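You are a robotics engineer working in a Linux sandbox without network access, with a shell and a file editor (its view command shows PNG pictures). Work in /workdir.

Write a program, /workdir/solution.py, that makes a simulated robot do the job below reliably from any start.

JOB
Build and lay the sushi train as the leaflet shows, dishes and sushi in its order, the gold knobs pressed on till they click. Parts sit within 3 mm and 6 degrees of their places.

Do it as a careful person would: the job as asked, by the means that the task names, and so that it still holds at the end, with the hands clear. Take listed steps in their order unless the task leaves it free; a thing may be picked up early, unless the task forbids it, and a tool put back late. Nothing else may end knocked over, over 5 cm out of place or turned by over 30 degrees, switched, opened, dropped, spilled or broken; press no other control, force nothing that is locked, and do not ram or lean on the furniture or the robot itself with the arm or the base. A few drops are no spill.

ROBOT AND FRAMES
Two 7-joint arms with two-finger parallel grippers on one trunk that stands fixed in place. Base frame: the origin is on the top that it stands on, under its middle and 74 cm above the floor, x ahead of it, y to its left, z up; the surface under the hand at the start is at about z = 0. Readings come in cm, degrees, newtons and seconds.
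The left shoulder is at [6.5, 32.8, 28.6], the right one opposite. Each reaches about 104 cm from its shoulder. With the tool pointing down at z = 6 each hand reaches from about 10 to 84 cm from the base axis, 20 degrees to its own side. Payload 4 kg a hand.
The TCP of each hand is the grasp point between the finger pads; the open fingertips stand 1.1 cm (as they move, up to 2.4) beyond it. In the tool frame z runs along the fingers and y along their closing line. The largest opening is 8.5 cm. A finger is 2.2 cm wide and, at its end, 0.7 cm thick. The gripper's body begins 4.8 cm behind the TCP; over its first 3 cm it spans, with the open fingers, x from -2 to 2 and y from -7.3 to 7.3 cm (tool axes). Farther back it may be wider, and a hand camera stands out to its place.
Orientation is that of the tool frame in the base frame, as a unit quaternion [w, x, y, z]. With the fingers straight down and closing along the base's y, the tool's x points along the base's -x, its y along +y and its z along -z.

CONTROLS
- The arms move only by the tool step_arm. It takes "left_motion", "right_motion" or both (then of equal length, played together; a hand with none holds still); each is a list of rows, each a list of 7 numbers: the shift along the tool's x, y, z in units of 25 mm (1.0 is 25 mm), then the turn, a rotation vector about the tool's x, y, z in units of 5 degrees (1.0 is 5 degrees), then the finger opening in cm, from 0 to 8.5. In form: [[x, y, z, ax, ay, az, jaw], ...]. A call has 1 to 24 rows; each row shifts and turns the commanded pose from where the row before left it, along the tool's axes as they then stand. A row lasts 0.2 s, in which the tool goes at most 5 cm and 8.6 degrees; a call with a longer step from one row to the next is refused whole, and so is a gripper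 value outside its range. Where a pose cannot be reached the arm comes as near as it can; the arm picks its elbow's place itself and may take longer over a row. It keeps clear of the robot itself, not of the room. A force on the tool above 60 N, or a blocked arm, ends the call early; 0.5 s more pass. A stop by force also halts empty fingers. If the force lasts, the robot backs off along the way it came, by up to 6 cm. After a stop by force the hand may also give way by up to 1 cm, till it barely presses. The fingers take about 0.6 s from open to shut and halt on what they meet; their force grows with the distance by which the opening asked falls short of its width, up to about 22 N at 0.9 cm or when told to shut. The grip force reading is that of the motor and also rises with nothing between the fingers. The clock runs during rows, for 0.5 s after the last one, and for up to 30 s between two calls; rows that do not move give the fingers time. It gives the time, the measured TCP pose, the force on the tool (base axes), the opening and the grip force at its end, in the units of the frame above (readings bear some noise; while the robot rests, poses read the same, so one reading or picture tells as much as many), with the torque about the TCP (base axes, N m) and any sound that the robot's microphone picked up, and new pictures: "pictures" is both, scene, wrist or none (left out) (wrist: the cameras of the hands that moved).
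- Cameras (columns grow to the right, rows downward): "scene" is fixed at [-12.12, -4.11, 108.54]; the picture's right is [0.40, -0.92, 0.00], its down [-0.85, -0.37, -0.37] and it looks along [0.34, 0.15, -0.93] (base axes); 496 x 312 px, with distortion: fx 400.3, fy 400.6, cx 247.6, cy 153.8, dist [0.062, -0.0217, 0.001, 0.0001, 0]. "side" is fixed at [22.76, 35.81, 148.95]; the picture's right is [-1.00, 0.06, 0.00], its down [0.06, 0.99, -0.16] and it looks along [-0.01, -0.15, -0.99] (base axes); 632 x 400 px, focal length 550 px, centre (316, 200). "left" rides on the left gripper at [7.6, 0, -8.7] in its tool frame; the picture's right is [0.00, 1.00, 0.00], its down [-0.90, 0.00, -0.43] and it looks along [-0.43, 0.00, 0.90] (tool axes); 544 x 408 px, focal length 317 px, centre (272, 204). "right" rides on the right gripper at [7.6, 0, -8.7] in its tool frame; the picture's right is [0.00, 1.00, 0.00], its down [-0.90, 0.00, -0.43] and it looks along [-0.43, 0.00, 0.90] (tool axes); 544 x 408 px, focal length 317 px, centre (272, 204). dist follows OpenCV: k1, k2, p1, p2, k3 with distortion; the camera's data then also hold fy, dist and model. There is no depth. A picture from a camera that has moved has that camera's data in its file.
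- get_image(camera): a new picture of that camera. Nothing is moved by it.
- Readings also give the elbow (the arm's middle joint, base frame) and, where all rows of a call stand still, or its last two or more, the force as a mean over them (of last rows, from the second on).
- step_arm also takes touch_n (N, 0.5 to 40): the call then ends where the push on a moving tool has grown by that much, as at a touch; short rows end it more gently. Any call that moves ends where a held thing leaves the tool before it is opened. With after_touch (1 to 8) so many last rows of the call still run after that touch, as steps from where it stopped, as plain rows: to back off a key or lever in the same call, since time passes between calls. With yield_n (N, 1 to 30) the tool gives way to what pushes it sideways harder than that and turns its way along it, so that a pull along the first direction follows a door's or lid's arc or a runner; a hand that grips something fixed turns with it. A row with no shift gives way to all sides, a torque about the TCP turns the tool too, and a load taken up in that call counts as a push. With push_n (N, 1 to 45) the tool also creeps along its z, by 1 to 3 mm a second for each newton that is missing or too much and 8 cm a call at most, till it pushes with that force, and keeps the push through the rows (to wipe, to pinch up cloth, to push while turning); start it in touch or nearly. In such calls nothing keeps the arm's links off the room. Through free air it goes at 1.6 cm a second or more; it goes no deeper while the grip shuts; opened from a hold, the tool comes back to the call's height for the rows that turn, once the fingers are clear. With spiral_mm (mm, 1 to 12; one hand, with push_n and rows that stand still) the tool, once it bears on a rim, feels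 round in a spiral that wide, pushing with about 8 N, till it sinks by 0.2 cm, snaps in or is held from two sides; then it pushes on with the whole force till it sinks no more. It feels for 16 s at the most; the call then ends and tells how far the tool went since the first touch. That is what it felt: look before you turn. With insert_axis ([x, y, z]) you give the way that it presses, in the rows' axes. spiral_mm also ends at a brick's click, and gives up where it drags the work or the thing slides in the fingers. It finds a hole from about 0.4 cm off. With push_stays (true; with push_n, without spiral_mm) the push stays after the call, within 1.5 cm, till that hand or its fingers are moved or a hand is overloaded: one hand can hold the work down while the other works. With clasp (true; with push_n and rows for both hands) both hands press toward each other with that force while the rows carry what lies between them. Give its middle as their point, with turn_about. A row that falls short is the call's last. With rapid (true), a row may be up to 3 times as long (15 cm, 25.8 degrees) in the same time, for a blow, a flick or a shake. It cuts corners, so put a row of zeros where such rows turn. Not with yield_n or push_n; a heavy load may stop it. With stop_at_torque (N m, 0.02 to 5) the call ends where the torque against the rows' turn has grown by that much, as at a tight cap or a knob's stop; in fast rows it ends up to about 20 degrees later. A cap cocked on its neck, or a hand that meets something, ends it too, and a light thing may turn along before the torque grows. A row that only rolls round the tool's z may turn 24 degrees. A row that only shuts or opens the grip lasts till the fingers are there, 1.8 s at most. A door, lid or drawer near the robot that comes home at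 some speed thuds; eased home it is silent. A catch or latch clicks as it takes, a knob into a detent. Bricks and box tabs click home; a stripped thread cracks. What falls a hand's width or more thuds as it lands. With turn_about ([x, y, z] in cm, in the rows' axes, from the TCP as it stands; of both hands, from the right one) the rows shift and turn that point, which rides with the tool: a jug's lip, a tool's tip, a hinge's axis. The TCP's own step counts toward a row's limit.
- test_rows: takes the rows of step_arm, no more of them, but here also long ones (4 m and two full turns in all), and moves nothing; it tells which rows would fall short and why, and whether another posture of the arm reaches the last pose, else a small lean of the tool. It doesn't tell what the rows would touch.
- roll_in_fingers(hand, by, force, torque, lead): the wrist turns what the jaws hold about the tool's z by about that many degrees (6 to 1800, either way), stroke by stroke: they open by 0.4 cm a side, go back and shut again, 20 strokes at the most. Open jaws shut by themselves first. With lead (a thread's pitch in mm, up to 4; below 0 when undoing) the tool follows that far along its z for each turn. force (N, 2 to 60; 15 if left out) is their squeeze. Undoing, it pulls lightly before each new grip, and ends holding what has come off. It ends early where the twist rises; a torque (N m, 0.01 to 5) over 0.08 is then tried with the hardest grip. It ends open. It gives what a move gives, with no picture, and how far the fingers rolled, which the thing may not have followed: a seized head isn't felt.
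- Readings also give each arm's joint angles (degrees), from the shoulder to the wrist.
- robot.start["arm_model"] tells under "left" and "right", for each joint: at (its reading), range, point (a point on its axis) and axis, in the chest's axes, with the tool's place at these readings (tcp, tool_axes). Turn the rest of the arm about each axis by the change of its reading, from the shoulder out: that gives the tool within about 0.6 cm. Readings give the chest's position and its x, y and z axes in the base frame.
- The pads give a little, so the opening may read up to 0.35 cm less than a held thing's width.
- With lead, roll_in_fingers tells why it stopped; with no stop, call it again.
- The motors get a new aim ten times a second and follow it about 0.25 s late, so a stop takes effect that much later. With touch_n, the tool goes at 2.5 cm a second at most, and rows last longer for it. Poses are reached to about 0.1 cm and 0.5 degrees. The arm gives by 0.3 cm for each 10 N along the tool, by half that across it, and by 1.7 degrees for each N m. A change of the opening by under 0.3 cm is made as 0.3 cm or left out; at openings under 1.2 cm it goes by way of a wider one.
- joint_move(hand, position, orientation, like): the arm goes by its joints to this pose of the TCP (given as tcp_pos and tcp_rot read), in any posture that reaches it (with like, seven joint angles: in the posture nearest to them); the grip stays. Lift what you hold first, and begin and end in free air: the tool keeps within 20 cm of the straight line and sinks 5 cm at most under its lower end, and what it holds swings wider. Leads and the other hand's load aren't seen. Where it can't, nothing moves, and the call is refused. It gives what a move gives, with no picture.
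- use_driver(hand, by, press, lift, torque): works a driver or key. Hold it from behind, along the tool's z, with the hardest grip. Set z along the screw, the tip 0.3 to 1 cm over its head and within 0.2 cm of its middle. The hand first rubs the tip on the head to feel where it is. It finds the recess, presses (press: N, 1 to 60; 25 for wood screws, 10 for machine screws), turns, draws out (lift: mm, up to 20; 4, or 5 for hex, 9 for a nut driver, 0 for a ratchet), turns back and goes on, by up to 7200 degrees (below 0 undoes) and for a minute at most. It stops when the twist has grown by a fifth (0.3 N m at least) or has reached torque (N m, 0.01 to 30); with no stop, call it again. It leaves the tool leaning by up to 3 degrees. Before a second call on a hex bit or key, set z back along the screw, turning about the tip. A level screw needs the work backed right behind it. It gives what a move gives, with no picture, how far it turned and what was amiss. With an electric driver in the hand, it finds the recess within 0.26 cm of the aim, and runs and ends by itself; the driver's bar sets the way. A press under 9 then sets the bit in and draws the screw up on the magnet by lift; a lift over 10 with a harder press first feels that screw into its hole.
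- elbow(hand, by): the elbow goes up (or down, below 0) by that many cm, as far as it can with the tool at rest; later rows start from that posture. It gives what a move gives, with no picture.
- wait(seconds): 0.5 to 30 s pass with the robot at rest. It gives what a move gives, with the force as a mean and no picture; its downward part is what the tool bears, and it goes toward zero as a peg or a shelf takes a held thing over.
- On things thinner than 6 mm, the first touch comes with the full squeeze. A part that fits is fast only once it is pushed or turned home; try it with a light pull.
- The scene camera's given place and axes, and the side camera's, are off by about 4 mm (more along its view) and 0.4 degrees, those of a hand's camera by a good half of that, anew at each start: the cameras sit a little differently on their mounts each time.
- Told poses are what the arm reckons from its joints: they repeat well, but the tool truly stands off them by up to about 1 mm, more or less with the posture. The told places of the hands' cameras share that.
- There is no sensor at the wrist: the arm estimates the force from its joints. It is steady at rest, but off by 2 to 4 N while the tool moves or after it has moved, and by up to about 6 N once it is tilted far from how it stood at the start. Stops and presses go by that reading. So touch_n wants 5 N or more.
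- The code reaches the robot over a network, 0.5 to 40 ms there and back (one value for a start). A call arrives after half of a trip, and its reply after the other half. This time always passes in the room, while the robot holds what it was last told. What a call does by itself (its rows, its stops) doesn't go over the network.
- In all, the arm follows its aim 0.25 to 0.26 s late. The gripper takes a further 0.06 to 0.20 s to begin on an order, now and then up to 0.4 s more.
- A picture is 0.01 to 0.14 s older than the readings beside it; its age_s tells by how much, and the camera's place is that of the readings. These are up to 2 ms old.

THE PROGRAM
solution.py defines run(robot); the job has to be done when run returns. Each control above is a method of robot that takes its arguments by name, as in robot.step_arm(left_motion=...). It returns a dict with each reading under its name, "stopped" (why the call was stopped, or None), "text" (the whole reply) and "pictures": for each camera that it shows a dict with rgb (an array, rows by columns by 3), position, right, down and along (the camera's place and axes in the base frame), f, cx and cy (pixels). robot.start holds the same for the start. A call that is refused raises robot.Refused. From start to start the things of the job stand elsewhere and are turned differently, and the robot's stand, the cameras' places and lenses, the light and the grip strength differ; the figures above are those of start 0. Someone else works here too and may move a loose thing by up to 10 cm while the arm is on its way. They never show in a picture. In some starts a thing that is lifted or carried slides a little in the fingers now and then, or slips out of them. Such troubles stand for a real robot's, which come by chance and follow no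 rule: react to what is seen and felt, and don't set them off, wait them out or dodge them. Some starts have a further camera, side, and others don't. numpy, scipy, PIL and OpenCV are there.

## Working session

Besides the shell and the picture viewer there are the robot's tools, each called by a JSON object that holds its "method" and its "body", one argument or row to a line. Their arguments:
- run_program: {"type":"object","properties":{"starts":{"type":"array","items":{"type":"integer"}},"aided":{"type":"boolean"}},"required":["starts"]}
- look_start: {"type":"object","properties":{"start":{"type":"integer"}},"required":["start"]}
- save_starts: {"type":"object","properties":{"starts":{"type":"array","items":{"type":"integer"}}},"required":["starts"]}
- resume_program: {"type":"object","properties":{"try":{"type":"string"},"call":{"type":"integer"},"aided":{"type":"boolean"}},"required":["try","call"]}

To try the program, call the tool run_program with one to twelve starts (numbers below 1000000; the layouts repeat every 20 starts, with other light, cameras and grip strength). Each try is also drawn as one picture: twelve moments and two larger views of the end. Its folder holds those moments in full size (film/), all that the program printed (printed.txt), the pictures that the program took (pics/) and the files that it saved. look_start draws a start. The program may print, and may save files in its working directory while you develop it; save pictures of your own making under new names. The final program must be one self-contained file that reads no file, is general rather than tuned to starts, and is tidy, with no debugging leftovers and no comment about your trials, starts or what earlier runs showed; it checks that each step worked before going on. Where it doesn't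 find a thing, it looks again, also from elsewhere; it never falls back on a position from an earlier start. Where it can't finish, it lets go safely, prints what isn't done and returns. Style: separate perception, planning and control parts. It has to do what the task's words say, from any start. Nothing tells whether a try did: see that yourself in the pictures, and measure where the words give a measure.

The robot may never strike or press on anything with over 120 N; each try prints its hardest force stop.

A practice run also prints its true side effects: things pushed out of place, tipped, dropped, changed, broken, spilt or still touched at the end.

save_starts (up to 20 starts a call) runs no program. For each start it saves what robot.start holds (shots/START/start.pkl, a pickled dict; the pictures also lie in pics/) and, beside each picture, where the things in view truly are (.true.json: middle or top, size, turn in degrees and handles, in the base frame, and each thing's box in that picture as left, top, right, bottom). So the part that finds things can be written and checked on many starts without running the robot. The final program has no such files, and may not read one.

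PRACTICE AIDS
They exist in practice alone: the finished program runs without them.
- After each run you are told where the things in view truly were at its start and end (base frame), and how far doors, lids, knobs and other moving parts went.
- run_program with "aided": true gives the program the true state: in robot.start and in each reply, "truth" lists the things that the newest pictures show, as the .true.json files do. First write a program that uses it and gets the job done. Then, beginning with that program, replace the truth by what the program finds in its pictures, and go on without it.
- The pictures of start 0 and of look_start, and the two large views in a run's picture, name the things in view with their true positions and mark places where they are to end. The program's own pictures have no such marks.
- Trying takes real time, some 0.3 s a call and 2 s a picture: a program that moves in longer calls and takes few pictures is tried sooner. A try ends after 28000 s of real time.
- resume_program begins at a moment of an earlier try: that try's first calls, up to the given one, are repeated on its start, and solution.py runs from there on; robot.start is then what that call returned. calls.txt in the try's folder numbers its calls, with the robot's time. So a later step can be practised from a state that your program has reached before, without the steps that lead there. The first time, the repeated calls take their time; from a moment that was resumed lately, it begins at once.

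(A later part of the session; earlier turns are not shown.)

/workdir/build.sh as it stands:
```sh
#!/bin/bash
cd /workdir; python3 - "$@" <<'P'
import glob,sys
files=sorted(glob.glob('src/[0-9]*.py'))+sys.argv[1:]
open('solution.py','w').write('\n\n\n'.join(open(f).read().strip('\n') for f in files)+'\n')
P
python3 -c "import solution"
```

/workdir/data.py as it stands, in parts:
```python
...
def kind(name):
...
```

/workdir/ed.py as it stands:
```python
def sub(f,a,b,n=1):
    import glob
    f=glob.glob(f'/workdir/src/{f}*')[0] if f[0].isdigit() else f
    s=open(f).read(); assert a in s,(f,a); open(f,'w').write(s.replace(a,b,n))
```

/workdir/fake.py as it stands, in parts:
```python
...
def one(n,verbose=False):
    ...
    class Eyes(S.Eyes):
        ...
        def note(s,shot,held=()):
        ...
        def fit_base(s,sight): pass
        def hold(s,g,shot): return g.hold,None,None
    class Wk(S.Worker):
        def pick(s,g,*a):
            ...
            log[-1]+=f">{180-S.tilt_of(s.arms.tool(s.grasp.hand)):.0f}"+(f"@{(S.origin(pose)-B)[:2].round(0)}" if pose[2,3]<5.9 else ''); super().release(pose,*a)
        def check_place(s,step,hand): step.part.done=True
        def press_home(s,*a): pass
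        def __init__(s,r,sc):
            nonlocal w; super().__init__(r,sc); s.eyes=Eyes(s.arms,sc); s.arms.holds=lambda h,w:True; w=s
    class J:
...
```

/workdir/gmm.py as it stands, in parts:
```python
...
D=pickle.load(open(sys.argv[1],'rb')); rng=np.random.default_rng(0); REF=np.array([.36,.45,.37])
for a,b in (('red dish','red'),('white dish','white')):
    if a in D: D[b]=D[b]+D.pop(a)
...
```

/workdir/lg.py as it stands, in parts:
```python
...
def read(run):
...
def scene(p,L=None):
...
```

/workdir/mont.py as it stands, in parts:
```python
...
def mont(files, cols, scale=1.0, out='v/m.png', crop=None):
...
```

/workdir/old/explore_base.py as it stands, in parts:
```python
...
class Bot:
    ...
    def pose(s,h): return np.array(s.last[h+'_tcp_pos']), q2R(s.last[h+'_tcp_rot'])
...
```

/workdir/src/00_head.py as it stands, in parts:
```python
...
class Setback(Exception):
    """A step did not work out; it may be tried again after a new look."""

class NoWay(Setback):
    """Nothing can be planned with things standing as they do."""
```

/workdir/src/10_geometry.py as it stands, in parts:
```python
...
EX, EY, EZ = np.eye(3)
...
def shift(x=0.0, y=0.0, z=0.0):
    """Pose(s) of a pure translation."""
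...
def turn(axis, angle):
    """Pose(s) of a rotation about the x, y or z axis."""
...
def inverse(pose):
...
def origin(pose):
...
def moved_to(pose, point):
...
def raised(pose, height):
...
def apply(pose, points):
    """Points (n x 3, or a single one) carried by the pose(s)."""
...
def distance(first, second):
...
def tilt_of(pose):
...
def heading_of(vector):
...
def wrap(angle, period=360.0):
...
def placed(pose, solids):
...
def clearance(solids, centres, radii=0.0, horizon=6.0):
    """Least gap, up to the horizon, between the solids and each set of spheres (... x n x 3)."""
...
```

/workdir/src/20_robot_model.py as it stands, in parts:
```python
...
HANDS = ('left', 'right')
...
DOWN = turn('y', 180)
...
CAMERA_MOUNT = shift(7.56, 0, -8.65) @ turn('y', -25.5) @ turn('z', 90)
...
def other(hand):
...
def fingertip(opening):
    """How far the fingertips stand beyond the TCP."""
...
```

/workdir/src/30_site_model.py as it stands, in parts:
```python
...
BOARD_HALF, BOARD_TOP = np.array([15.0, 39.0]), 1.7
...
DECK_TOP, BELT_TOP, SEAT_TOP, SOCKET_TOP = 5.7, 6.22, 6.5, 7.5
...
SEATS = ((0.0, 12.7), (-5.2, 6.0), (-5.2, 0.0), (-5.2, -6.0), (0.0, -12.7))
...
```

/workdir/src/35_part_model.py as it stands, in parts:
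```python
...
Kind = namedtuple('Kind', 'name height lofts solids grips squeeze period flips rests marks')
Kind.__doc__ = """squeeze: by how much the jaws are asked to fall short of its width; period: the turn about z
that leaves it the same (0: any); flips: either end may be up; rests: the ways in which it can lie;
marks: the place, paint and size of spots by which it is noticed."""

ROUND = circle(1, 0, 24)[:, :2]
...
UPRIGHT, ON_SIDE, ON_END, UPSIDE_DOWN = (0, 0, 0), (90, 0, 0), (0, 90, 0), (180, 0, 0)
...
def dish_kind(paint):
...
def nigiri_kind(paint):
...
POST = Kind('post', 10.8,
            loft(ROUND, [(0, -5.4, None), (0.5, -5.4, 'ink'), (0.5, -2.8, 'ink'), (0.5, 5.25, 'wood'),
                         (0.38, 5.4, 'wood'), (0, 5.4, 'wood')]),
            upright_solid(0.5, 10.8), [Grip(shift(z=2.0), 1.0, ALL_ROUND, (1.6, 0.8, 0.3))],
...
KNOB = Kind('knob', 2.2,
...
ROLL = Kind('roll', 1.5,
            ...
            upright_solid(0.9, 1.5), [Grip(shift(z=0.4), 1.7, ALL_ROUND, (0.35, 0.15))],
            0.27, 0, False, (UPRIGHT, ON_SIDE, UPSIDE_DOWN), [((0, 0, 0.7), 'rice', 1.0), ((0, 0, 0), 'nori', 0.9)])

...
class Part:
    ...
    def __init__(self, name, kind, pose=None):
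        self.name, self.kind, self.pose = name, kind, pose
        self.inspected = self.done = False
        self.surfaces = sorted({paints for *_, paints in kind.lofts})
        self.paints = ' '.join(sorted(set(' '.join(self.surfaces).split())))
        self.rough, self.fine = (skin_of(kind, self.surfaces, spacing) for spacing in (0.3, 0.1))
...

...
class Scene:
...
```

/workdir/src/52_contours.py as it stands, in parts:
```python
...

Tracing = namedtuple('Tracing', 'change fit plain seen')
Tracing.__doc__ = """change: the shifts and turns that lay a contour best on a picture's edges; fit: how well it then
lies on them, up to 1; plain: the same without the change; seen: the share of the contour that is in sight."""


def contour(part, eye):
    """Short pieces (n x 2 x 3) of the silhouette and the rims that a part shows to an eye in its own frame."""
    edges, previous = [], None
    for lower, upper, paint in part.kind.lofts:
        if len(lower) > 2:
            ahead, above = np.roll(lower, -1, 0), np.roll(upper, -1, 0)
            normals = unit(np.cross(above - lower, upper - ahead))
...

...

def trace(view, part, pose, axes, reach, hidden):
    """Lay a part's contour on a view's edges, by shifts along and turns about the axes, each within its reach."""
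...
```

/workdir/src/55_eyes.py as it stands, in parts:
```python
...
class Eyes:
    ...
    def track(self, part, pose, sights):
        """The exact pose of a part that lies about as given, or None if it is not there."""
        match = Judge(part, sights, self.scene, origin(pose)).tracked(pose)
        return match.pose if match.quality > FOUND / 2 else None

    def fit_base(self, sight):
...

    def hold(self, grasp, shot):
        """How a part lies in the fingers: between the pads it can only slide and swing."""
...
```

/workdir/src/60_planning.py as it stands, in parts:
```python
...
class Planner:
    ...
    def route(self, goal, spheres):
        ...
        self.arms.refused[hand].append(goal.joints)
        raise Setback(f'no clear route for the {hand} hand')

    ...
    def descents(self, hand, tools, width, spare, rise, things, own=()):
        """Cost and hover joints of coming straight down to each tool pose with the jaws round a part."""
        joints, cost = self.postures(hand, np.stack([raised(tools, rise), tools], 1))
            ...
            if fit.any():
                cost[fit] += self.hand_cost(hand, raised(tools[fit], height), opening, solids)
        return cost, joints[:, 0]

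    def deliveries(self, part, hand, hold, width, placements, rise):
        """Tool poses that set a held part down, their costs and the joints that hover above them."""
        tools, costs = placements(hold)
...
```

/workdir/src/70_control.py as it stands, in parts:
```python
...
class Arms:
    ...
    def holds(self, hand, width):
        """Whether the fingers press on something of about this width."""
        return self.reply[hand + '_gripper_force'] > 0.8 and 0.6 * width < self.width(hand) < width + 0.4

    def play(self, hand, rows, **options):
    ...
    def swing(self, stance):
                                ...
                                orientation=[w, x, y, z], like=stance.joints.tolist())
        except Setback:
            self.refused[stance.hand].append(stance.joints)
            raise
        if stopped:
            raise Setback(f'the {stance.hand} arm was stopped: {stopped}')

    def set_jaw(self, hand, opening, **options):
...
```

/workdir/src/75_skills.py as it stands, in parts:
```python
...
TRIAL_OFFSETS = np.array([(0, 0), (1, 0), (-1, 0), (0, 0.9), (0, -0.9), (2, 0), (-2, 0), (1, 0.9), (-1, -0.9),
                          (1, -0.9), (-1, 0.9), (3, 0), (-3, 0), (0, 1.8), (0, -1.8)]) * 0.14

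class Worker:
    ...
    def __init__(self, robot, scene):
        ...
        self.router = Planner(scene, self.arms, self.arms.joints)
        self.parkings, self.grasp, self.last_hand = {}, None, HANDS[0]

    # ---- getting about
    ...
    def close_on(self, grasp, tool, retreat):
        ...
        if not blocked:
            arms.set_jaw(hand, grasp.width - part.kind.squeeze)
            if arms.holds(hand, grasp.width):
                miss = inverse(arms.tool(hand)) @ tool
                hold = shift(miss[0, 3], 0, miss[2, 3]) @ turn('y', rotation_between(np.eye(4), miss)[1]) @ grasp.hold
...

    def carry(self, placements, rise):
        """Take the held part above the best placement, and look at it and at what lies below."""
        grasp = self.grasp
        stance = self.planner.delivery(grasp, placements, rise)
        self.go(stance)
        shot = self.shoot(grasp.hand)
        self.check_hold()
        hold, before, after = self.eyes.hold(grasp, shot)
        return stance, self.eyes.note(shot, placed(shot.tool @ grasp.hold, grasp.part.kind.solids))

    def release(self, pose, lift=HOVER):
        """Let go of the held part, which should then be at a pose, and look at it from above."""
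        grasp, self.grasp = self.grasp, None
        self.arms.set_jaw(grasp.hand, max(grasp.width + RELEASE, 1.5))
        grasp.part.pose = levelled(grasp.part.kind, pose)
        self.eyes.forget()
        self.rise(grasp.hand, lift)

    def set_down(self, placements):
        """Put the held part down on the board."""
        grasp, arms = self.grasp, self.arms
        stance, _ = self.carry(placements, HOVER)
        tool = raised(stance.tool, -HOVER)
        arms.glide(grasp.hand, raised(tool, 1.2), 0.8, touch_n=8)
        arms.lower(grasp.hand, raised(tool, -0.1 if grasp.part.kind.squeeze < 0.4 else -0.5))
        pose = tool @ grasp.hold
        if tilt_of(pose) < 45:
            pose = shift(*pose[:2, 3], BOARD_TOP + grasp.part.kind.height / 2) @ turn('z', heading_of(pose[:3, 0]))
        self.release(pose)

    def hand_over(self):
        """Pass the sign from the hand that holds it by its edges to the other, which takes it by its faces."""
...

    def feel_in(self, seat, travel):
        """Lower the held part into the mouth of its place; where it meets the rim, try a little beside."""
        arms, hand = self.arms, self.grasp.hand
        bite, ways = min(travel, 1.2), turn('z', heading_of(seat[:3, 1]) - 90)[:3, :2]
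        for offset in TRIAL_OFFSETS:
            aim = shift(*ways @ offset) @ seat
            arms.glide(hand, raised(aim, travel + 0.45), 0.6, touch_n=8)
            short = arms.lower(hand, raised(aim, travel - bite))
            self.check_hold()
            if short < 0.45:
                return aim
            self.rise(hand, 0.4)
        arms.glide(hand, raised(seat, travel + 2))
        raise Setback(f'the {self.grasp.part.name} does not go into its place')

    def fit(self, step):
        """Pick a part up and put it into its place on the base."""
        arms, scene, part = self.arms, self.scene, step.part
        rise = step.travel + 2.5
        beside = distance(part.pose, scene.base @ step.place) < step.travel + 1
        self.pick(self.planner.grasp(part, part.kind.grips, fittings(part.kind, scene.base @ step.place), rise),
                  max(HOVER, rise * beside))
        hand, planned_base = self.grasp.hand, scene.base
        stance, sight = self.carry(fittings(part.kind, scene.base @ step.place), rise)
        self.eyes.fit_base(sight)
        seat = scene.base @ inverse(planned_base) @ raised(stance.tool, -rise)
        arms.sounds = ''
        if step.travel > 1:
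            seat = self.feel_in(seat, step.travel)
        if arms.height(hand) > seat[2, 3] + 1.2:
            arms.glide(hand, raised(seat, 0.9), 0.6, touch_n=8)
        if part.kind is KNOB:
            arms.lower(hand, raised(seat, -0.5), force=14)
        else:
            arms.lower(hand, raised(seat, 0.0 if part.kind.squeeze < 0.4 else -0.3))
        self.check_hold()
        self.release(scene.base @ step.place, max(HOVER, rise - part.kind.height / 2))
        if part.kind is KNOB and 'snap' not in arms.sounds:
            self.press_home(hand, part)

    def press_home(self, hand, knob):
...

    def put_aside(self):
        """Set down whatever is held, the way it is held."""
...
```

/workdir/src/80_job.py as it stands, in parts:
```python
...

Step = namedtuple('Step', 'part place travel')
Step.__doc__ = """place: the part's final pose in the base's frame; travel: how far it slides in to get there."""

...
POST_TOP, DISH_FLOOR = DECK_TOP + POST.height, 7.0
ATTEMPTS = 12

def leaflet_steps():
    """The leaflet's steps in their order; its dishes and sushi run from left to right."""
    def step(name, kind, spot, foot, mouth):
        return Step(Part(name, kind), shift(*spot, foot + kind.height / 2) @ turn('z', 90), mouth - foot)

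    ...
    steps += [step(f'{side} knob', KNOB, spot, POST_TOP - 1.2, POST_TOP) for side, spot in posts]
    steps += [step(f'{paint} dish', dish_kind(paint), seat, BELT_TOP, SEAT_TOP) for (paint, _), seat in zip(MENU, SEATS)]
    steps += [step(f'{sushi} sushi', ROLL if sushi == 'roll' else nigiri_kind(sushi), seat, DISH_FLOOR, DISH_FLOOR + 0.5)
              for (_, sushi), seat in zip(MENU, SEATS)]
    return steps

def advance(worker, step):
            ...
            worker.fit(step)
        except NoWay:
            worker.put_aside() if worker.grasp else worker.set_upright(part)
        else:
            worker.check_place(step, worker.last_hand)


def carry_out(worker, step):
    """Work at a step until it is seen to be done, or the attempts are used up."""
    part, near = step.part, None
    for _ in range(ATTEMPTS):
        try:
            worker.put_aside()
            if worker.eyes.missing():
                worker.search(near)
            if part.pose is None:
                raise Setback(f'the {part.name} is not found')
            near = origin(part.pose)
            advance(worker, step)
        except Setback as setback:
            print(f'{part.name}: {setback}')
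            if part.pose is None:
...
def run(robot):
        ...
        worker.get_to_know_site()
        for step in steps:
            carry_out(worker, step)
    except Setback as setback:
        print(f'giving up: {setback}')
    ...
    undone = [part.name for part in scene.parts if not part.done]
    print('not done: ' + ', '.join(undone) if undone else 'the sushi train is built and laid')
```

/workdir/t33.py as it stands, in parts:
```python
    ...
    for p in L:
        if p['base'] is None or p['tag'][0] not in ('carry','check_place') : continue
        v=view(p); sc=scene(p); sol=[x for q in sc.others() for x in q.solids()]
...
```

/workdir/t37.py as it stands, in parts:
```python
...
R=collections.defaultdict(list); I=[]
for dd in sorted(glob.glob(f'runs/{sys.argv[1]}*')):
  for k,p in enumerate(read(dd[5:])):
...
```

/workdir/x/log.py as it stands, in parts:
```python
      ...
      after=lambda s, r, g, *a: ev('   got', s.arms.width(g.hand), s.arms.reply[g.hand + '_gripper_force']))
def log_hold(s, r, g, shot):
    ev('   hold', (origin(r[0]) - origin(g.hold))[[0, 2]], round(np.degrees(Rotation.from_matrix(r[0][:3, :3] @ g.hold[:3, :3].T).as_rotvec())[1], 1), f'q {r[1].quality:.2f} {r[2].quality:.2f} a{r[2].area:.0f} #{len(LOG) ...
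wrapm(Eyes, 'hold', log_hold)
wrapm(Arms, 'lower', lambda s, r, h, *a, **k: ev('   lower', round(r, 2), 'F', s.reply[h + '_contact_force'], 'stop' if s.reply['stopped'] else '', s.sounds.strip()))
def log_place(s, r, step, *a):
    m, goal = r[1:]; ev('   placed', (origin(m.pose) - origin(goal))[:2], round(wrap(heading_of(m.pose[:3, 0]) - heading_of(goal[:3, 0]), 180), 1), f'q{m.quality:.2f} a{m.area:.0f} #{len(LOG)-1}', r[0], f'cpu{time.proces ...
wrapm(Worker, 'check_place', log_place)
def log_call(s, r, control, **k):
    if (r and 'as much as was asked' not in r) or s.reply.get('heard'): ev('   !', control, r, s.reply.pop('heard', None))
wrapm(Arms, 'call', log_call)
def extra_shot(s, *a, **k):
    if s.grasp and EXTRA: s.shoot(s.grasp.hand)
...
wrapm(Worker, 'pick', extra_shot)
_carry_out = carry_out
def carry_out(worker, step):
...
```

```bash
cd /workdir && export OMP_NUM_THREADS=1 OPENBLAS_NUM_THREADS=1 && cat > t38.py <<'E'
"""differential in-hand check, and contour polish of picks"""
from t35 import *
from t21 import true_of
import glob
def slide(A,B,mask,n=22):
    a,b=S.edge_field(A),S.edge_field(B); r,c=np.nonzero(mask); r0=np.clip(r[None]+np.arange(-n,n+1)[:,None],0,a.shape[0]-1)
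    x=a[r,c]; y=b[r0,c]; return (x*y).sum((1,2))/np.sqrt((x**2).sum()*(y**2).sum((1,2)))
R=collections.defaultdict(list); Q=collections.defaultdict(list); I=[]
for dd in sorted(glob.glob(f'runs/{sys.argv[1]}*')):
  L=read(dd[5:])
  for k,p in enumerate(L[:-2]):
    if p['held'] and p['tag'][0]=='pick' and L[k+2]['tag'][0]=='carry' and L[k+2]['held']:
        q=L[k+2]; sc=scene(p); part=sc.steps[p['held'][0]].part; A,B=view(p),view(q); g=p['tool']@p['held'][2]
        m=np.zeros(A.image.shape[:2],np.uint8); cv2.fillConvexPoly(m,cv2.convexHull(np.int32(A.project(S.apply(g,part.hull)))),1)
        sc2=scene(q); front=B.depths(sc2.things())<B.depth_of(S.origin(q['tool']@q['held'][2]))
        m=S.grown(m,2)&~A.hidden()&~S.grown(front,3); f=slide(A,B,m); j=f.argmax()-22; far=np.r_[f[:19],f[26:]].max()
        R[part.kind.name].append([j,f[21:24].max(),f[21:24].max()-far])
        if f[21:24].max()-far<.04:
            I+=[draw(A,part,g,f"{dd[-2:]}#{k} {j} {f[22]:.2f} {far:.2f}"),draw(B,part,q['tool']@q['held'][2],'')]
        h=L[k-1]; sc=scene(h); P=part.pose
        if P is not None and S.tilt_of(P)<1:
            t=true_of(h,part.name,S.origin(P))
            if t is None: continue
            v=view(h); si=S.Sight(v,h['gains'][h['hand']],sc); m=S.Judge(part,[si],sc,S.origin(P)).tracked(P); ax=S.turn('z',S.heading_of(h['tool'][:3,0]))
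            tr=S.trace(v,part,m.pose,ax,[.2,.2,0,0,0,3*(part.kind.period>0)*min(1,2/part.radius)],v.hidden()); e=(S.origin(m.pose)-t['centre'])@ax[:3,:2]; y=S.wrap(S.heading_of(m.pose[:3,0])-t['yaw'],180)*(part.kind.period>0)
            Q[part.kind.name].append([*e,y,*(e+tr.change[:2]),y+tr.change[5],m.quality,tr.fit])
for k,r in R.items(): r=np.array(r); print(f'{k:7}',len(r),r.mean(0).round(2),r.std(0).round(2),r.min(0).round(2))
print('colour x y yaw | contour x y yaw | q fit')
for k,r in Q.items(): r=np.array(r); print(f'{k:7}',len(r),r.mean(0).round(2),r.std(0).round(2),r.min(0)[-2:].round(2))
if I: mont(I[:24],6,.85)
E
time python3 t38.py 014
```

```text
flask   11 [0.   0.44 0.26] [0.   0.12 0.08] [0.   0.28 0.15]
post    18 [0.28 0.41 0.14] [0.45 0.08 0.03] [0.   0.29 0.09]
sleeve  22 [0.   0.44 0.24] [0.   0.09 0.07] [0.   0.27 0.07]
sign    9 [0.   0.57 0.33] [0.   0.08 0.04] [0.   0.37 0.24]
knob    16 [-0.25  0.44  0.13] [0.66 0.11 0.07] [-2.    0.25  0.03]
dish    53 [0.28 0.35 0.15] [1.86 0.1  0.08] [-3.    0.19 -0.04]
nigiri  33 [-1.42   nan   nan] [5.25  nan  nan] [-22.  nan  nan]
roll    7 [0.   0.33 0.2 ] [0.   0.08 0.08] [0.   0.25 0.08]
colour x y yaw | contour x y yaw | q fit
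flask   10 [0.03 0.02 0.   0.07 0.01 0.   0.67 0.33] [0.07 0.05 0.   0.07 0.05 0.   0.11 0.04] [0.44 0.26]
post    18 [0.05 0.02 0.   0.03 0.02 0.   0.56 0.49] [0.03 0.04 0.   0.03 0.04 0.   0.09 0.03] [0.42 0.4 ]
sleeve  18 [-0.02 -0.    0.    0.03 -0.02  0.    0.86  0.61] [0.06 0.03 0.   0.06 0.03 0.   0.03 0.05] [0.78 0.54]
sign    8 [-0.02 -0.03 -0.15 -0.02 -0.04 -0.14  0.63  0.37] [0.05 0.04 0.3  0.07 0.04 0.38 0.16 0.03] [0.38 0.33]
knob    4 [-0.02  0.01  0.    0.01  0.01  0.    0.79  0.56] [0.03 0.03 0.   0.03 0.03 0.   0.01 0.07] [0.79 0.49]
dish    40 [-0.02 -0.02  0.    0.02 -0.01  0.    0.89  0.51] [0.07 0.05 0.   0.05 0.05 0.   0.06 0.08] [0.68 0.32]
nigiri  29 [ 0.02 -0.01  0.23  0.02 -0.   -0.04  0.83  0.48] [0.05 0.04 0.82 0.06 0.04 1.42 0.02 0.07] [0.78 0.34]
roll    6 [ 0.03 -0.02  0.   -0.   -0.    0.    0.74  0.53] [0.07 0.08 0.   0.05 0.06 0.   0.04 0.02] [0.69 0.51]/workdir/t38.py:7: RuntimeWarning: invalid value encountered in divide
  x=a[r,c]; y=b[r0,c]; return (x*y).sum((1,2))/np.sqrt((x**2).sum()*(y**2).sum((1,2)))

real	0m34.676s
user	0m32.082s
sys	0m0.879s
```

View /workdir/v/m.png

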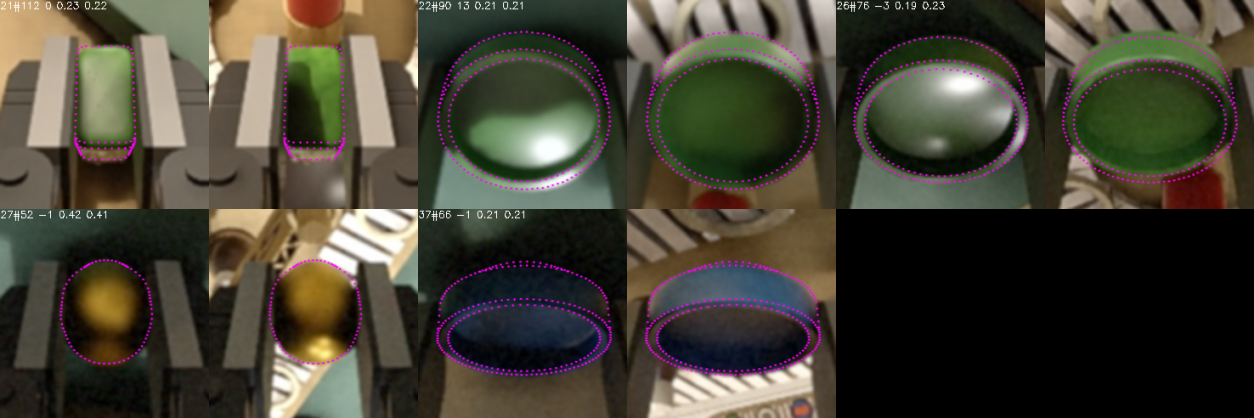

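```bash
cd /workdir && export OMP_NUM_THREADS=1 OPENBLAS_NUM_THREADS=1 && python3 - <<'E'
from ed import sub
sub('00','''class NoWay(Setback):''','''class Barred(Setback):
    """An arm cannot get into a posture; another one may do."""


class NoWay(Setback):''')
# ---- contours
sub('52','''Tracing = namedtuple('Tracing', 'change fit plain seen')
Tracing.__doc__ = """change: the shifts and turns that lay a contour best on a picture's edges; fit: how well it then
lies on them, up to 1; plain: the same without the change; seen: the share of the contour that is in sight."""
''','''Tracing = namedtuple('Tracing', 'pose fit')
Tracing.__doc__ = """fit: how well a part's contour lies on a picture's edges; about 0.4 where it is, 0.1 elsewhere."""
''')
s=open('/workdir/src/52_contours.py').read()
s=s[:s.index('def trace(')]+'''def trace(part, pose, view, scene, reach=0.6):
    """Lay the contour of a part on a view's edges, by sliding and turning it a little on the level."""
    taller = [solid for other in scene.others(part) for solid in other.solids()
              if other.pose[2, 3] + other.kind.height / 2 > pose[2, 3] + part.kind.height / 2 + 0.5]
    plain = np.float32(~(view.hidden() | grown(view.depths(taller) < view.depth_of(origin(pose)), 2)))
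    pieces = contour(part, apply(inverse(pose), origin(view.camera)))
    starts, ends = (view.project(apply(pose, pieces[:, k])) for k in (0, 1))
    lengths, angles = np.linalg.norm(ends - starts, axis=1), 2 * np.radians(heading_of(ends - starts))
    weights = lengths * (sample(plain, (starts + ends) / 2) > 0.99)
    ways = np.c_[np.cos(angles), np.sin(angles)] * weights[:, None] / max(weights.sum() + 10, 0.4 * lengths.sum())
    field, steps = edge_field(view) * plain[..., None], np.linspace(-reach, reach, 19)
    twists = np.linspace(-15, 15, 7) * reach / part.radius ** 0.5 if part.kind.period else np.zeros(1)
    x, y, twist = np.array(list(product(steps, steps, twists))).T
    for scale in (1, 0.15):
        poses = moved_to(turn('z', scale * twist) @ pose, origin(shift(scale * x, scale * y) @ pose))
        fits = (sample(field, view.project(apply(poses, pieces.mean(1)))) * ways).sum((1, 2))
        pose = poses[fits.argmax()]
    return Tracing(pose, fits.max())


def has_moved(before, after, mask):
    """Whether the edges that one view shows within a mask lie higher or lower in another."""
    rows, columns = np.nonzero(mask)
    shifts = np.arange(-30, 31)
    first = edge_field(before)[rows, columns]
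    second = edge_field(after)[np.clip(rows + shifts[:, None], 0, len(mask) - 1), columns]
    agreement = (first * second).sum((1, 2)) / np.sqrt((first ** 2).sum() * (second ** 2).sum((1, 2)) + 1)
    return agreement[np.abs(shifts) > 3].max() > agreement[np.abs(shifts) < 2].max() + 0.04
'''
open('/workdir/src/52_contours.py','w').write(s)
sub('52','''def contour(part, eye):
    """Short pieces (n x 2 x 3) of the silhouette and the rims that a part shows to an eye in its own frame."""
''','''def contour(part, eye):
    """Short pieces (n x 2 x 3) of the edges that a part shows to an eye, all in its own frame.

    These are its silhouette, its sharp bends, the borders of its paints and the rings drawn on its flat faces.
    """
''')
# ---- eyes
s=open('/workdir/src/55_eyes.py').read()
s=s[:s.index('    def hold(self, grasp, shot):')]+'''    def has_slid(self, grasp, gripped, shot):
        """Whether a part lies otherwise in the fingers than in the shot taken when it was gripped."""
        before, after = self.view(gripped), self.view(shot)
        corners = cv2.convexHull(np.int32(before.project(apply(gripped.tool @ grasp.hold, grasp.part.hull))))
        covered = cv2.fillConvexPoly(np.zeros(before.image.shape[:2], np.uint8), corners, 1)
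        in_front = after.depths(self.scene.things()) < after.depth_of(origin(shot.tool @ grasp.hold))
        return has_moved(before, after, grown(covered, 2) & ~before.hidden() & ~grown(in_front, 3))

    def seen_at(self, part, pose, sight):
        """The exact pose of a part that stands about as given, by its contour; None if the sight does not show it."""
        tracing = trace(part, pose, sight.view, self.scene)
        quality = Judge(part, [sight], self.scene, origin(pose)).match(tracing.pose).quality
        return tracing.pose if tracing.fit + 0.25 * quality > 0.24 else None
'''
open('/workdir/src/55_eyes.py','w').write(s)
E
./build.sh; cat > t39.py <<'E'
"""presence measure for done / not done parts in check_place shots"""
from t35 import *
import glob
R=collections.defaultdict(list); I=[]
for dd in sorted(glob.glob(f'runs/{sys.argv[1]}*'))[::int(sys.argv[2])]:
  for k,p in enumerate(read(dd[5:])):
    if p['tag'][0]!='check_place': continue
    sc=scene(p); v=view(p); b=S.fit_base(v,sc.base,[x for q in sc.others() for x in q.solids()]); sc.base=sc.base if b is None else b; si=S.Sight(v,p['gains'][p['hand']],sc); names=list(sc.steps); cur=names.index(p['step'])
    for j,s in enumerate(sc.steps.values()):
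        g=sc.base@s.place
        if j not in(cur,cur+1) and not(j==cur+5 and j>12) or not v.shows(S.origin(g)): continue
        t=S.trace(s.part,g,v,sc); q=S.Judge(s.part,[si],sc,S.origin(g)).match(t.pose).quality
        R[s.part.name if s.part.name in('white dish','black dish') else s.part.kind.name,j==cur].append((t.fit,q,t.fit+.25*q))
for k in sorted(R): r=np.array(R[k]); print(k,len(r),r.mean(0).round(2),(r.min(0) if k[1] else r.max(0)).round(2),np.sort(r[:,2])[[1,-2][not k[1]]].round(2))
E
time python3 t39.py 014 1
```

```text
('black dish', False) 8 [ 0.13 -0.61 -0.03] [ 0.21 -0.22  0.12] 0.09
('black dish', True) 8 [0.38 0.53 0.51] [0.32 0.44 0.46] 0.46
('dish', False) 22 [ 0.17 -0.73 -0.01] [0.31 0.   0.08] 0.01
('dish', True) 24 [0.42 0.86 0.63] [0.36 0.75 0.57] 0.57
('flask', True) 9 [ 0.3  -0.05  0.29] [ 0.25 -0.19  0.23] 0.23
('knob', False) 12 [ 0.14 -0.62 -0.02] [0.23 0.   0.05] 0.04
('knob', True) 16 [0.39 0.52 0.52] [0.27 0.44 0.41] 0.42
('nigiri', False) 58 [ 0.15 -0.72 -0.03] [0.34 0.   0.1 ] 0.08
('nigiri', True) 28 [0.39 0.56 0.53] [ 0.   -0.64 -0.16] 0.0
('post', False) 12 [ 0.08 -0.82 -0.12] [ 0.13 -0.72 -0.08] -0.09
('post', True) 18 [ 0.4  -0.2   0.35] [ 0.35 -0.36  0.31] 0.31
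('roll', False) 16 [ 0.18 -0.42  0.08] [ 0.23 -0.24  0.12] 0.11
('roll', True) 6 [ 0.5  -0.23  0.44] [ 0.45 -0.26  0.38] 0.38
('sign', False) 9 [ 0.14 -0.64 -0.02] [ 0.29 -0.5   0.12] 0.02
('sign', True) 8 [0.25 0.   0.25] [ 0.23 -0.07  0.21] 0.21
('sleeve', False) 10 [ 0.07 -0.43 -0.03] [0.18 0.   0.02] 0.0
('sleeve', True) 18 [0.41 0.65 0.58] [0.26 0.35 0.41] 0.47
('white dish', False) 8 [ 0.2  -0.32  0.12] [ 0.22 -0.22  0.16] 0.15
('white dish', True) 8 [0.47 0.   0.47] [ 0.41 -0.02  0.4 ] 0.41
real	0m40.302s
user	0m37.847s
sys	0m1.126s
```

```bash
cd /workdir && export OMP_NUM_THREADS=1 OPENBLAS_NUM_THREADS=1 && python3 - <<'E'
from ed import sub
sub('55','> 0.24 else None','> 0.19 else None')
sub('55','''        match = Judge(part, sights, self.scene, origin(pose)).tracked(pose)
        return match.pose if match.quality > FOUND / 2 else None
''','''        if tilt_of(pose) < 1 and self.scene.level(origin(pose)) > BOARD_TOP:
            return self.seen_at(part, pose, sights[-1])
        match = Judge(part, sights, self.scene, origin(pose)).tracked(pose)
        return match.pose if match.quality > FOUND / 2 else None
''')
sub('35','''Kind.__doc__ = """squeeze: by how much the jaws are asked to fall short of its width; period: the turn about z
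that leaves it the same (0: any); flips: either end may be up; rests: the ways in which it can lie;
marks: the place, paint and size of spots by which it is noticed."""
''','''Kind.__doc__ = """squeeze: by how much the jaws are asked to fall short of its width (0: it is soft); period: the turn
about z that leaves it the same (0: any); flips: either end may be up; rests: the ways in which it can lie;
marks: the place, paint and size of spots by which it is noticed."""
''')
sub('35','0.27, 0, False, (UPRIGHT, ON_SIDE, UPSIDE_DOWN)','0, 0, False, (UPRIGHT, ON_SIDE, UPSIDE_DOWN)')
sub('35','''        self.inspected = self.done = False
''','''        self.inspected = self.done = False
        self.is_food, self.regrips = kind.name in ('nigiri', 'roll'), 0
''')
# ---- planning
sub('60',"raise Setback(f'no clear route for the {hand} hand')","raise Barred(f'no clear route for the {hand} hand')")
sub('60','''                cost[fit] += self.hand_cost(hand, raised(tools[fit], height), opening, solids)
        return cost, joints[:, 0]
''','''                cost[fit] += self.hand_cost(hand, raised(tools[fit], height), opening, solids)
        tips, eyes = apply(tools, fingertip(width) * EZ), origin(raised(tools, rise) @ CAMERA_MOUNT)
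        rays = np.concatenate([np.linspace(start, eyes, 12, axis=1)[:, 3:] for start in (tips, tips + rise * EZ)], 1)
        return cost + np.clip(1.2 - clearance(things, rays, 0.0, 1.2), 0, 2), joints[:, 0]
''')
sub('60','''        """Cost and hover joints of coming straight down to each tool pose with the jaws round a part."""''','''        """Cost and hover joints of coming straight down to each tool pose, with the jaws round a part and in sight."""''')
# ---- control
sub('70','''        """Whether the fingers press on something of about this width."""
        return self.reply[hand + '_gripper_force'] > 0.8 and 0.6 * width < self.width(hand) < width + 0.4
''','''        """Whether the fingers press on something of about this width; a faint force is read more than once."""
        for _ in range(3):
            if self.reply[hand + '_gripper_force'] > 0.55:
                return 0.6 * width < self.width(hand) < width + 0.4
            self.pause(hand)
        return False
''')
sub('70','''        except Setback:
            self.refused[stance.hand].append(stance.joints)
            raise
        if stopped:
            raise Setback(f'the {stance.hand} arm was stopped: {stopped}')
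''','''        except Setback as refusal:
            stopped = refusal
        if stopped:
            self.refused[stance.hand].append(stance.joints)
            raise Barred(f'the {stance.hand} arm did not get there: {stopped}')
''')
open('/workdir/src/70_control.py','a').write('''
    def close_softly(self, hand, width):
        """Bring the jaws just clear of something soft, then close them by the smallest step that they make."""
        aim = clear = width + 0.17
        for _ in range(4):
            self.set_jaw(hand, aim + 0.5)
            self.set_jaw(hand, aim)
            if abs(self.width(hand) - clear) < 0.055:
                self.set_jaw(hand, self.width(hand) - 0.24)
                return
            aim += 0.7 * (clear - self.width(hand))
''')
# ---- skills
sub('75','''                          (1, -0.9), (-1, 0.9), (3, 0), (-3, 0), (0, 1.8), (0, -1.8)]) * 0.14''','''                          (1, -0.9), (-1, 0.9), (3, 0), (-3, 0), (0, 1.8), (0, -1.8), (4.3, 0), (-4.3, 0)]) * 0.14''')
sub('75','''        self.parkings, self.grasp, self.last_hand = {}, None, HANDS[0]
''','''        self.parkings, self.last_hand, self.doubts = {}, HANDS[0], []
        self.grasp = self.gripped = None
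''')
sub('75','''            arms.set_jaw(hand, grasp.width - part.kind.squeeze)
            if arms.holds(hand, grasp.width):
''','''            if part.kind.squeeze:
                arms.set_jaw(hand, grasp.width - part.kind.squeeze)
            else:
                arms.close_softly(hand, grasp.width)
            self.gripped = self.shoot(hand)
            if arms.holds(hand, grasp.width):
''')
s=open('/workdir/src/75_skills.py').read()
a=s.index('    def carry('); b=s.index('    def hand_over(')
s=s[:a]+'''    def carry(self, placements, rise):
        """Take the held part to a stance above the best placement that the arm gets to."""
        for _ in range(4):
            stance = self.planner.delivery(self.grasp, placements, rise)
            try:
                self.go(stance)
                return stance
            except Barred as barred:
                print(f'trying another posture, as {barred}')
        raise Setback('the arm does not get to the place')

    def release(self, pose, lift=HOVER):
        """Let go of the held part, which should then be at a pose, and lift the hand clear."""
        grasp, self.grasp = self.grasp, None
        self.arms.set_jaw(grasp.hand, max(grasp.width + RELEASE, 1.5))
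        grasp.part.pose = levelled(grasp.part.kind, pose)
        self.eyes.forget()
        self.rise(grasp.hand, lift)

    def set_down(self, placements):
        """Put the held part down on the board."""
        grasp, arms = self.grasp, self.arms
        tool = raised(self.carry(placements, HOVER).tool, -HOVER)
        if not arms.glide(grasp.hand, raised(tool, 1.2), 0.8, touch_n=8):
            arms.lower(grasp.hand, raised(tool, -0.1 if grasp.part.is_food else -0.5))
        pose = tool @ grasp.hold
        if tilt_of(pose) < 45:
            pose = shift(*pose[:2, 3], BOARD_TOP + grasp.part.kind.height / 2) @ turn('z', heading_of(pose[:3, 0]))
        self.release(pose)

'''+s[b:]
a=s.index('    def feel_in('); b=s.index('    def put_aside(')
s=s[:a]+'''    def feel_in(self, seat, travel):
        """Lower the held part into the mouth of its place; where it meets the rim, try a little beside."""
        arms, hand = self.arms, self.grasp.hand
        bite, ways = min(travel + 0.3, 1.2), turn('z', heading_of(seat[:3, 1]) - 90)[:3, :2]
        for offset in TRIAL_OFFSETS[:None if travel > 1 else 7]:
            aim = shift(*ways @ offset) @ seat
            arms.glide(hand, raised(aim, travel + 0.45), 0.6, touch_n=8)
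            depth = bite - arms.lower(hand, raised(aim, travel - bite))
            self.check_hold()
            if depth > min(travel / 2, 0.75):
                return aim
            self.rise(hand, 0.4)
        arms.glide(hand, raised(seat, travel + 2))
        raise Setback(f'the {self.grasp.part.name} does not go into its place')

    def aim(self, stance):
        """Look at the held part and at the base below it; tells by what the base differs from the plan.

        A part that has slid in the fingers is to be gripped anew, except for a post, which would not stand alone.
        """
        grasp, planned = self.grasp, self.scene.base
        part, shot = grasp.part, self.shoot(stance.hand)
        self.check_hold()
        if part.kind is not POST and part.regrips < 3 and self.eyes.has_slid(grasp, self.gripped, shot):
            part.regrips += 1
            raise Setback(f'the {part.name} has slid in the fingers')
        self.eyes.fit_base(self.eyes.note(shot, placed(shot.tool @ grasp.hold, part.kind.solids)))
        return self.scene.base @ inverse(planned)

    def fit(self, step):
        """Pick a part up and put it into its place on the base."""
        arms, scene, part = self.arms, self.scene, step.part
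        rise = max(step.travel, 0.5) + 2.5
        beside = distance(part.pose, scene.base @ step.place) < step.travel + 1
        grasp = self.planner.grasp(part, part.kind.grips, fittings(part.kind, scene.base @ step.place), rise)
        self.pick(grasp, max(HOVER, rise * beside))
        stance = self.carry(fittings(part.kind, scene.base @ step.place), rise)
        hand, seat = stance.hand, self.aim(stance) @ raised(stance.tool, -rise)
        arms.sounds = ''
        if step.travel:
            seat = self.feel_in(seat, step.travel)
        if arms.height(hand) > seat[2, 3] + 1.2:
            arms.glide(hand, raised(seat, 0.9), 0.6, touch_n=8)
        if part.kind is KNOB:
            arms.lower(hand, raised(seat, -0.5), force=14)
        elif part.is_food or step.travel > 1:
            arms.lower(hand, raised(seat, 0.0 if part.is_food else -0.3))
        self.check_hold()
        self.release(scene.base @ step.place, max(HOVER, rise - part.kind.height / 2))

    def press_home(self, knob):
        """Press a knob down on its post with the shut fingers, ever more firmly, until it has clicked."""
        arms, hand = self.arms, self.last_hand
        top = apply(knob.pose, [0, 0, KNOB.height / 2 + fingertip(0)])
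        tool = shift(*top) @ turn('z', heading_of(arms.tool(hand)[:3, 1]) - 90) @ DOWN
        for force in (30, 36, 40):
            if 'snap' not in arms.sounds:
                arms.set_jaw(hand, 0)
                arms.glide(hand, raised(tool, 1.2), 1.0, touch_n=8)
                arms.lower(hand, raised(tool, -force / 14), 0.18, force)
                arms.glide(hand, raised(tool, 3.0))
        if 'snap' not in arms.sounds:
            self.doubts.append(f'the {knob.name} was pressed, but did not click')

    # ---- checking

    def sits(self, step, sight, leeway=0.0):
        """Whether a sight shows a part in its place; if it shows the part beside that, its pose is corrected."""
        part, goal = step.part, self.scene.base @ step.place
        pose = self.eyes.seen_at(part, goal, sight)
        part.inspected = pose is not None
        if pose is None:
            return False
        twist = abs(wrap(heading_of(pose[:3, 0]) - heading_of(goal[:3, 0]))) * part.is_food
        fits = distance(pose, goal) < step.slack + leeway and twist < 4 + 20 * leeway
        part.pose = goal if fits else pose
        return fits

    def look_at_base(self, spot, reach, **options):
        sight = self.look(self.planner.viewpoint(apply(self.scene.base, spot), reach, **options))
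        self.eyes.fit_base(sight)
        return sight

    def check_place(self, step):
        """See whether a part that was just let go sits in its place."""
        step.part.done = True
        sight = self.eyes.note(self.shoot(self.last_hand))
        self.eyes.fit_base(sight)
        if not self.sits(step, sight):
            self.check_closely(step)

    def check_closely(self, step):
        """Look at a part's place from nearby. One that is not seen there is done unless it is found elsewhere."""
        part, goal = step.part, self.scene.base @ step.place
        part.done = self.sits(step, self.look_at_base(origin(step.place), 16 + part.radius, part=part))
        if not part.done and not part.inspected:
            part.pose = None
            self.search(origin(goal))
            if part.pose is None or distance(part.pose, goal) < 1.0:
                part.pose, part.done = goal, True
                self.doubts.append(f'the {part.name} is not clearly seen in its place')

    def review(self, steps):
        """Look the whole work over from in front, and closely at whatever leaves a doubt."""
        sights = []
        for y in (7, -7):
            sights.append((self.look_at_base([-2, y, 8], 23, best_slant=25), self.scene.base))
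        for step in steps:
            for sight, self.scene.base in sorted(sights, key=lambda pair: distance(pair[0].view.camera, step.part.pose)):
                if self.sits(step, sight, 0.12):
                    break
            else:
                self.check_closely(step)

'''+s[b:]
open('/workdir/src/75_skills.py','w').write(s)
s=open('/workdir/src/80_job.py').read()
s=s.replace('''Step = namedtuple('Step', 'part place travel')
Step.__doc__ = """place: the part's final pose in the base's frame; travel: how far it slides in to get there."""''','''Step = namedtuple('Step', 'part place travel slack')
Step.__doc__ = """place: the part's final pose in the base's frame; travel: how far it slides in to get there;
slack: how far off it may be seen to sit."""''')
s=s.replace('ATTEMPTS = 12','ATTEMPTS, ROUNDS = 20, 3')
s=s.replace('''    def step(name, kind, spot, foot, mouth):
        return Step(Part(name, kind), shift(*spot, foot + kind.height / 2) @ turn('z', 90), mouth - foot)''','''    def step(name, kind, spot, foot, mouth, slack=1.0):
        return Step(Part(name, kind), shift(*spot, foot + kind.height / 2) @ turn('z', 90), mouth - foot, slack)''')
s=s.replace('''    steps += [step(f'{paint} dish', dish_kind(paint), seat, BELT_TOP, SEAT_TOP) for (paint, _), seat in zip(MENU, SEATS)]
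    steps += [step(f'{sushi} sushi', ROLL if sushi == 'roll' else nigiri_kind(sushi), seat, DISH_FLOOR, DISH_FLOOR + 0.5)
              for (_, sushi), seat in zip(MENU, SEATS)]
''','''    for (paint, _), seat in zip(MENU, SEATS):
        steps.append(step(f'{paint} dish', dish_kind(paint), seat, BELT_TOP, SEAT_TOP, 0.27))
    for (_, sushi), seat in zip(MENU, SEATS):
        kind = ROLL if sushi == 'roll' else nigiri_kind(sushi)
        steps.append(step(f'{sushi} sushi', kind, seat, DISH_FLOOR, DISH_FLOOR, 0.21))
''')
s=s.replace('''        except NoWay:
            worker.put_aside() if worker.grasp else worker.set_upright(part)
        else:
            worker.check_place(step, worker.last_hand)
''','''        except NoWay:
            if worker.grasp:
                raise
            worker.set_upright(part)
            return
        if part.kind is KNOB:
            worker.press_home(part)
        worker.check_place(step)
''')
s=s.replace('''    for _ in range(ATTEMPTS):
        try:''','''    for _ in range(ATTEMPTS):
        if part.done:
            return
        try:''')
s=s.replace('''            if part.pose is None:
                near = origin(worker.arms.tool(worker.last_hand))
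        if part.done:
            return
    raise Setback(f'the {part.name} could not be put in its place')
''','''            part.inspected &= not isinstance(setback, NoWay)
            if part.pose is None:
                near = origin(worker.arms.tool(worker.last_hand))
    if not part.done:
        raise Setback(f'the {part.name} could not be put in its place')
''')
s=s.replace('''        for step in steps:
            carry_out(worker, step)
''','''        for _ in range(ROUNDS):
            for step in steps:
                carry_out(worker, step)
            worker.review(steps)
            if all(part.done for part in scene.parts):
                break
''')
s=s.replace('''    print('not done: ' ''','''    for doubt in worker.doubts:
        print(doubt)
    print('not done: ' ''')
open('/workdir/src/80_job.py','w').write(s)
# logging
s=open('/workdir/x/log.py').read()
a=s.index('def log_hold'); b=s.index("wrapm(Arms, 'lower'")
s=s[:a]+"wrapm(Eyes, 'has_slid', lambda s, r, *a: r and ev('   slid', f'#{len(LOG)-1}'))\n"+s[b:]
a=s.index('def log_place'); b=s.index('def log_call')
s=s[:a]+'''SEEN = [None]
wrapm(Eyes, 'seen_at', lambda s, r, p, g, si: SEEN.__setitem__(0, None if r is None else ((origin(r) - origin(g))[:2], round(wrap(heading_of(r[:3, 0]) - heading_of(g[:3, 0])), 1))))
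def log_place(s, r, step, sight, leeway=0):
    if not (r and leeway): ev('   sits' + ' review' * bool(leeway), step.part.name, r, SEEN[0], f'#{len(LOG)-1}', f'cpu{time.process_time():.0f}')
wrapm(Worker, 'sits', log_place)
def log_swing(s, stance):
    with open('swings.txt', 'a') as f: _print(s.reply['clock'], stance.hand, *s.joints(stance.hand), *stance.joints.round(1), file=f)
wrapm(Arms, 'swing', before=log_swing)
wrapm(Arms, 'close_softly', lambda s, r, h, w: ev('   soft', s.jaw[h], s.width(h)))
'''+s[b:]
a=s.index('def extra_shot'); b=s.index('_carry_out =')
s=s[:a]+s[b:]+'''_run = run
def run(robot):
    _run(robot)
    import resource
    ev('end', resource.getrusage(0).ru_maxrss // 1024, 'MB', len(LOG), 'shots')
'''
open('/workdir/x/log.py','w').write(s)
s=open('/workdir/fake.py').read()
s=s.replace("def hold(s,g,shot): return g.hold,None,None","def has_slid(s,*a): return False\n        def seen_at(s,p,g,sight): return g").replace("        def check_place(s,step,hand): step.part.done=True\n","").replace("        def press_home(s,*a): pass\n","        def press_home(s,*a): pass\n        def feel_in(s,seat,t): s.arms.glide(s.grasp.hand,seat); return seat\n")
open('/workdir/fake.py','w').write(s)
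E
./build.sh && time python3 fake.py 2>&1 | cut -c1-330
```

```text
0 cpu29 clock635 right kno:r10>10 red dish:r10>10 blue dish:r2>20@[-11.  21.] black dis:l10>40@[-11. -25.] black dis:r10>10
1 cpu29 clock675 right sle:l20>20 right kno:l20>20 red dish:r10>10 green dis:l1>40@[ -5. -33.] green dis:r10>10 black dis:r23>0@[  3. -29.] black dis:r10>10 cucumber :r10n>10
2 cpu29 clock657 right sle:l20>60@[-11.  31.] right sle:l20>20 sign:l0>10@[-1. 23.] red dish:r35>20@[ 11. -35.] red dish:r10>10 blue dish:r30>40@[-11. -35.] blue dish:r20>20 black dis:r10>10
3 cpu39 clock846 soy flask:r0>0@[-11.  23.] soy flask:r30>50@[-11.  23.] left slee:l20>20 right sle:l21>60@[-11.  31.] right sle:l20>20 sign:l10>10 red dish:r10>10 blue dish:r20>20 black dis:r20>20 carrot su:l4>0@[ -3. -25.] carrot su:r20>60@[  1. -33.] roll sush:r7>60@[ 11. -35.]
4 cpu36 clock724 soy flask:l20>20 sign:l10n>10@[-1. 25.] sign:l10>10 red dish:r10>10 blue dish:r11>30@[ -7. -31.] blue dish:r10>10 green dis:r39>40@[-11. -35.] black dis:r10>10 egg sushi:r10>10 beetroot :r0n>0
5 cpu31 clock676 soy flask:r10>10 left slee:l20>20 sign:l20>20 right kno:l10>10 red dish:r10>10 blue dish:l10>10 green dis:l20>20 black dis:l10>10 egg sushi:r40>40
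6 cpu32 clock647 sign:l10>10 red dish:r10>10 blue dish:l10>10 green dis:r10>10 black dis:l15>40@[ -5. -25.] black dis:r10>10
7 cpu35 clock652 right sle:l20>20 sign:l10>10 red dish:r18>30@[ 11. -19.] red dish:r10>10 green dis:r21>50@[-11. -29.] black dis:l10>10
8 cpu24 clock588 left slee:l20>20 sign:l10>10 left knob:l10>10 red dish:r10>10 blue dish:r20>20 black dis:r10>10
9 cpu28 clock622 right kno:l20>20 red dish:r10>10 blue dish:r10>10 green dis:l18>30@[-11. -19.] black dis:r10>10
10 cpu33 clock714 soy flask:l20>20 sign:l2>10@[-9. 21.] sign:l10>10 red dish:r14>30@[ -3. -25.] red dish:r10>10 blue dish:r20>20 black dis:l17>30@[-11. -23.] black dis:l10>10
11 cpu30 clock676 left slee:l20>20 right sle:l20>60@[11. 27.] red dish:r10>10 blue dish:r26>20@[ -3. -31.] blue dish:r10>10 green dis:r20>20 black dis:r10>10 cucumber :r25>50@[  7. -35.]
12 cpu22 clock733 soy flask:l10>10 left slee:l20>20 sign:l14>0@[-9. 21.] red dish:r10>10 green dis:r20>20 black dis:l10>10 egg sushi:r11>60@[ -1. -29.]
13 cpu29 clock757 soy flask:r28>60@[-11.  31.] left slee:l20>20 right sle:l20>60@[-11.  31.] right sle:l20>20 sign:l4>0@[-1. 23.] red dish:r10>10 black dis:l10>10
14 cpu34 clock716 left slee:l10>10 red dish:r10>10 blue dish:l19>40@[-11. -19.] green dis:l10>10 black dis:l6>20@[-11. -21.] black dis:l10>10
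15 cpu24 clock641 left slee:l20>20 left knob:l10>10 right kno:l20>20 red dish:r2>20@[ 11. -21.] red dish:r10>10 green dis:r10>10 black dis:l10>10 beetroot :r0n>0
16 cpu19 clock599 left slee:l20>20 red dish:r10>10 black dis:l10>10 cucumber :r10>10
17 cpu78 clock825 soy flask:r10>10 left slee:l20>20 right sle:l22>60@[11. 27.] right sle:l10>10 sign:l10>10 red dish:r10>10 blue dish:r40>40 green dis:l10>10 black dis:l24>20@[-11. -21.] black dis:l10>10 egg sushi:r12>60@[ -1. -35.] egg sushi:r10>10 roll sush:r8>60@[ 11. -27.] roll sush:r0 roll sush:r0 roll sush:r0 roll sush:r0 
   ll sushi: no clear route for the right hand | roll sushi: no clear route for the right hand | roll sushi: no clear route for the right hand | roll sushi: no clear route for the right hand | roll sushi: no clear route for the right hand | roll sushi: no clear route for the right hand | roll sushi: no clear route for the right 
18 cpu32 clock756 soy flask:l46>30@[-11.  21.] soy flask:l10>10 right sle:l20>60@[-11.  31.] right sle:l20>20 red dish:r10>10 blue dish:l10>10 green dis:r29>10@[ -5. -31.] green dis:r10>10 black dis:l29>30@[-11. -21.] black dis:l10>10 egg sushi:r17>50@[ -7. -35.] egg sushi:r10>10
19 cpu27 clock668 sign:l10>10 left knob:l10>10 red dish:r25>10@[  5. -35.] red dish:r10>10 green dis:l10>10 black dis:l10>10 egg sushi:r10n>10@[ -1. -27.]
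real	5m23.201s
user	10m26.400s
sys	0m1.430s
```

```bash
cd /workdir && sed -n 410,420p runs/014_start37/calls.txt; cat > solution.py <<'E'
def run(robot):
    s = robot.start
    print({k: v for k, v in s.items() if k.startswith('right') or k in ('clock', 'stopped')})
E
```

```text
410 893.6 s step_arm
411 897.8 s joint_move
412 900.5 s joint_move
413 902.2 s joint_move
414 910.6 s joint_move
415 911.5 s step_arm
416 914.1 s step_arm
417 917.2 s step_arm
418 918.5 s step_arm
419 920.2 s step_arm
420 922.3 s step_arm
```

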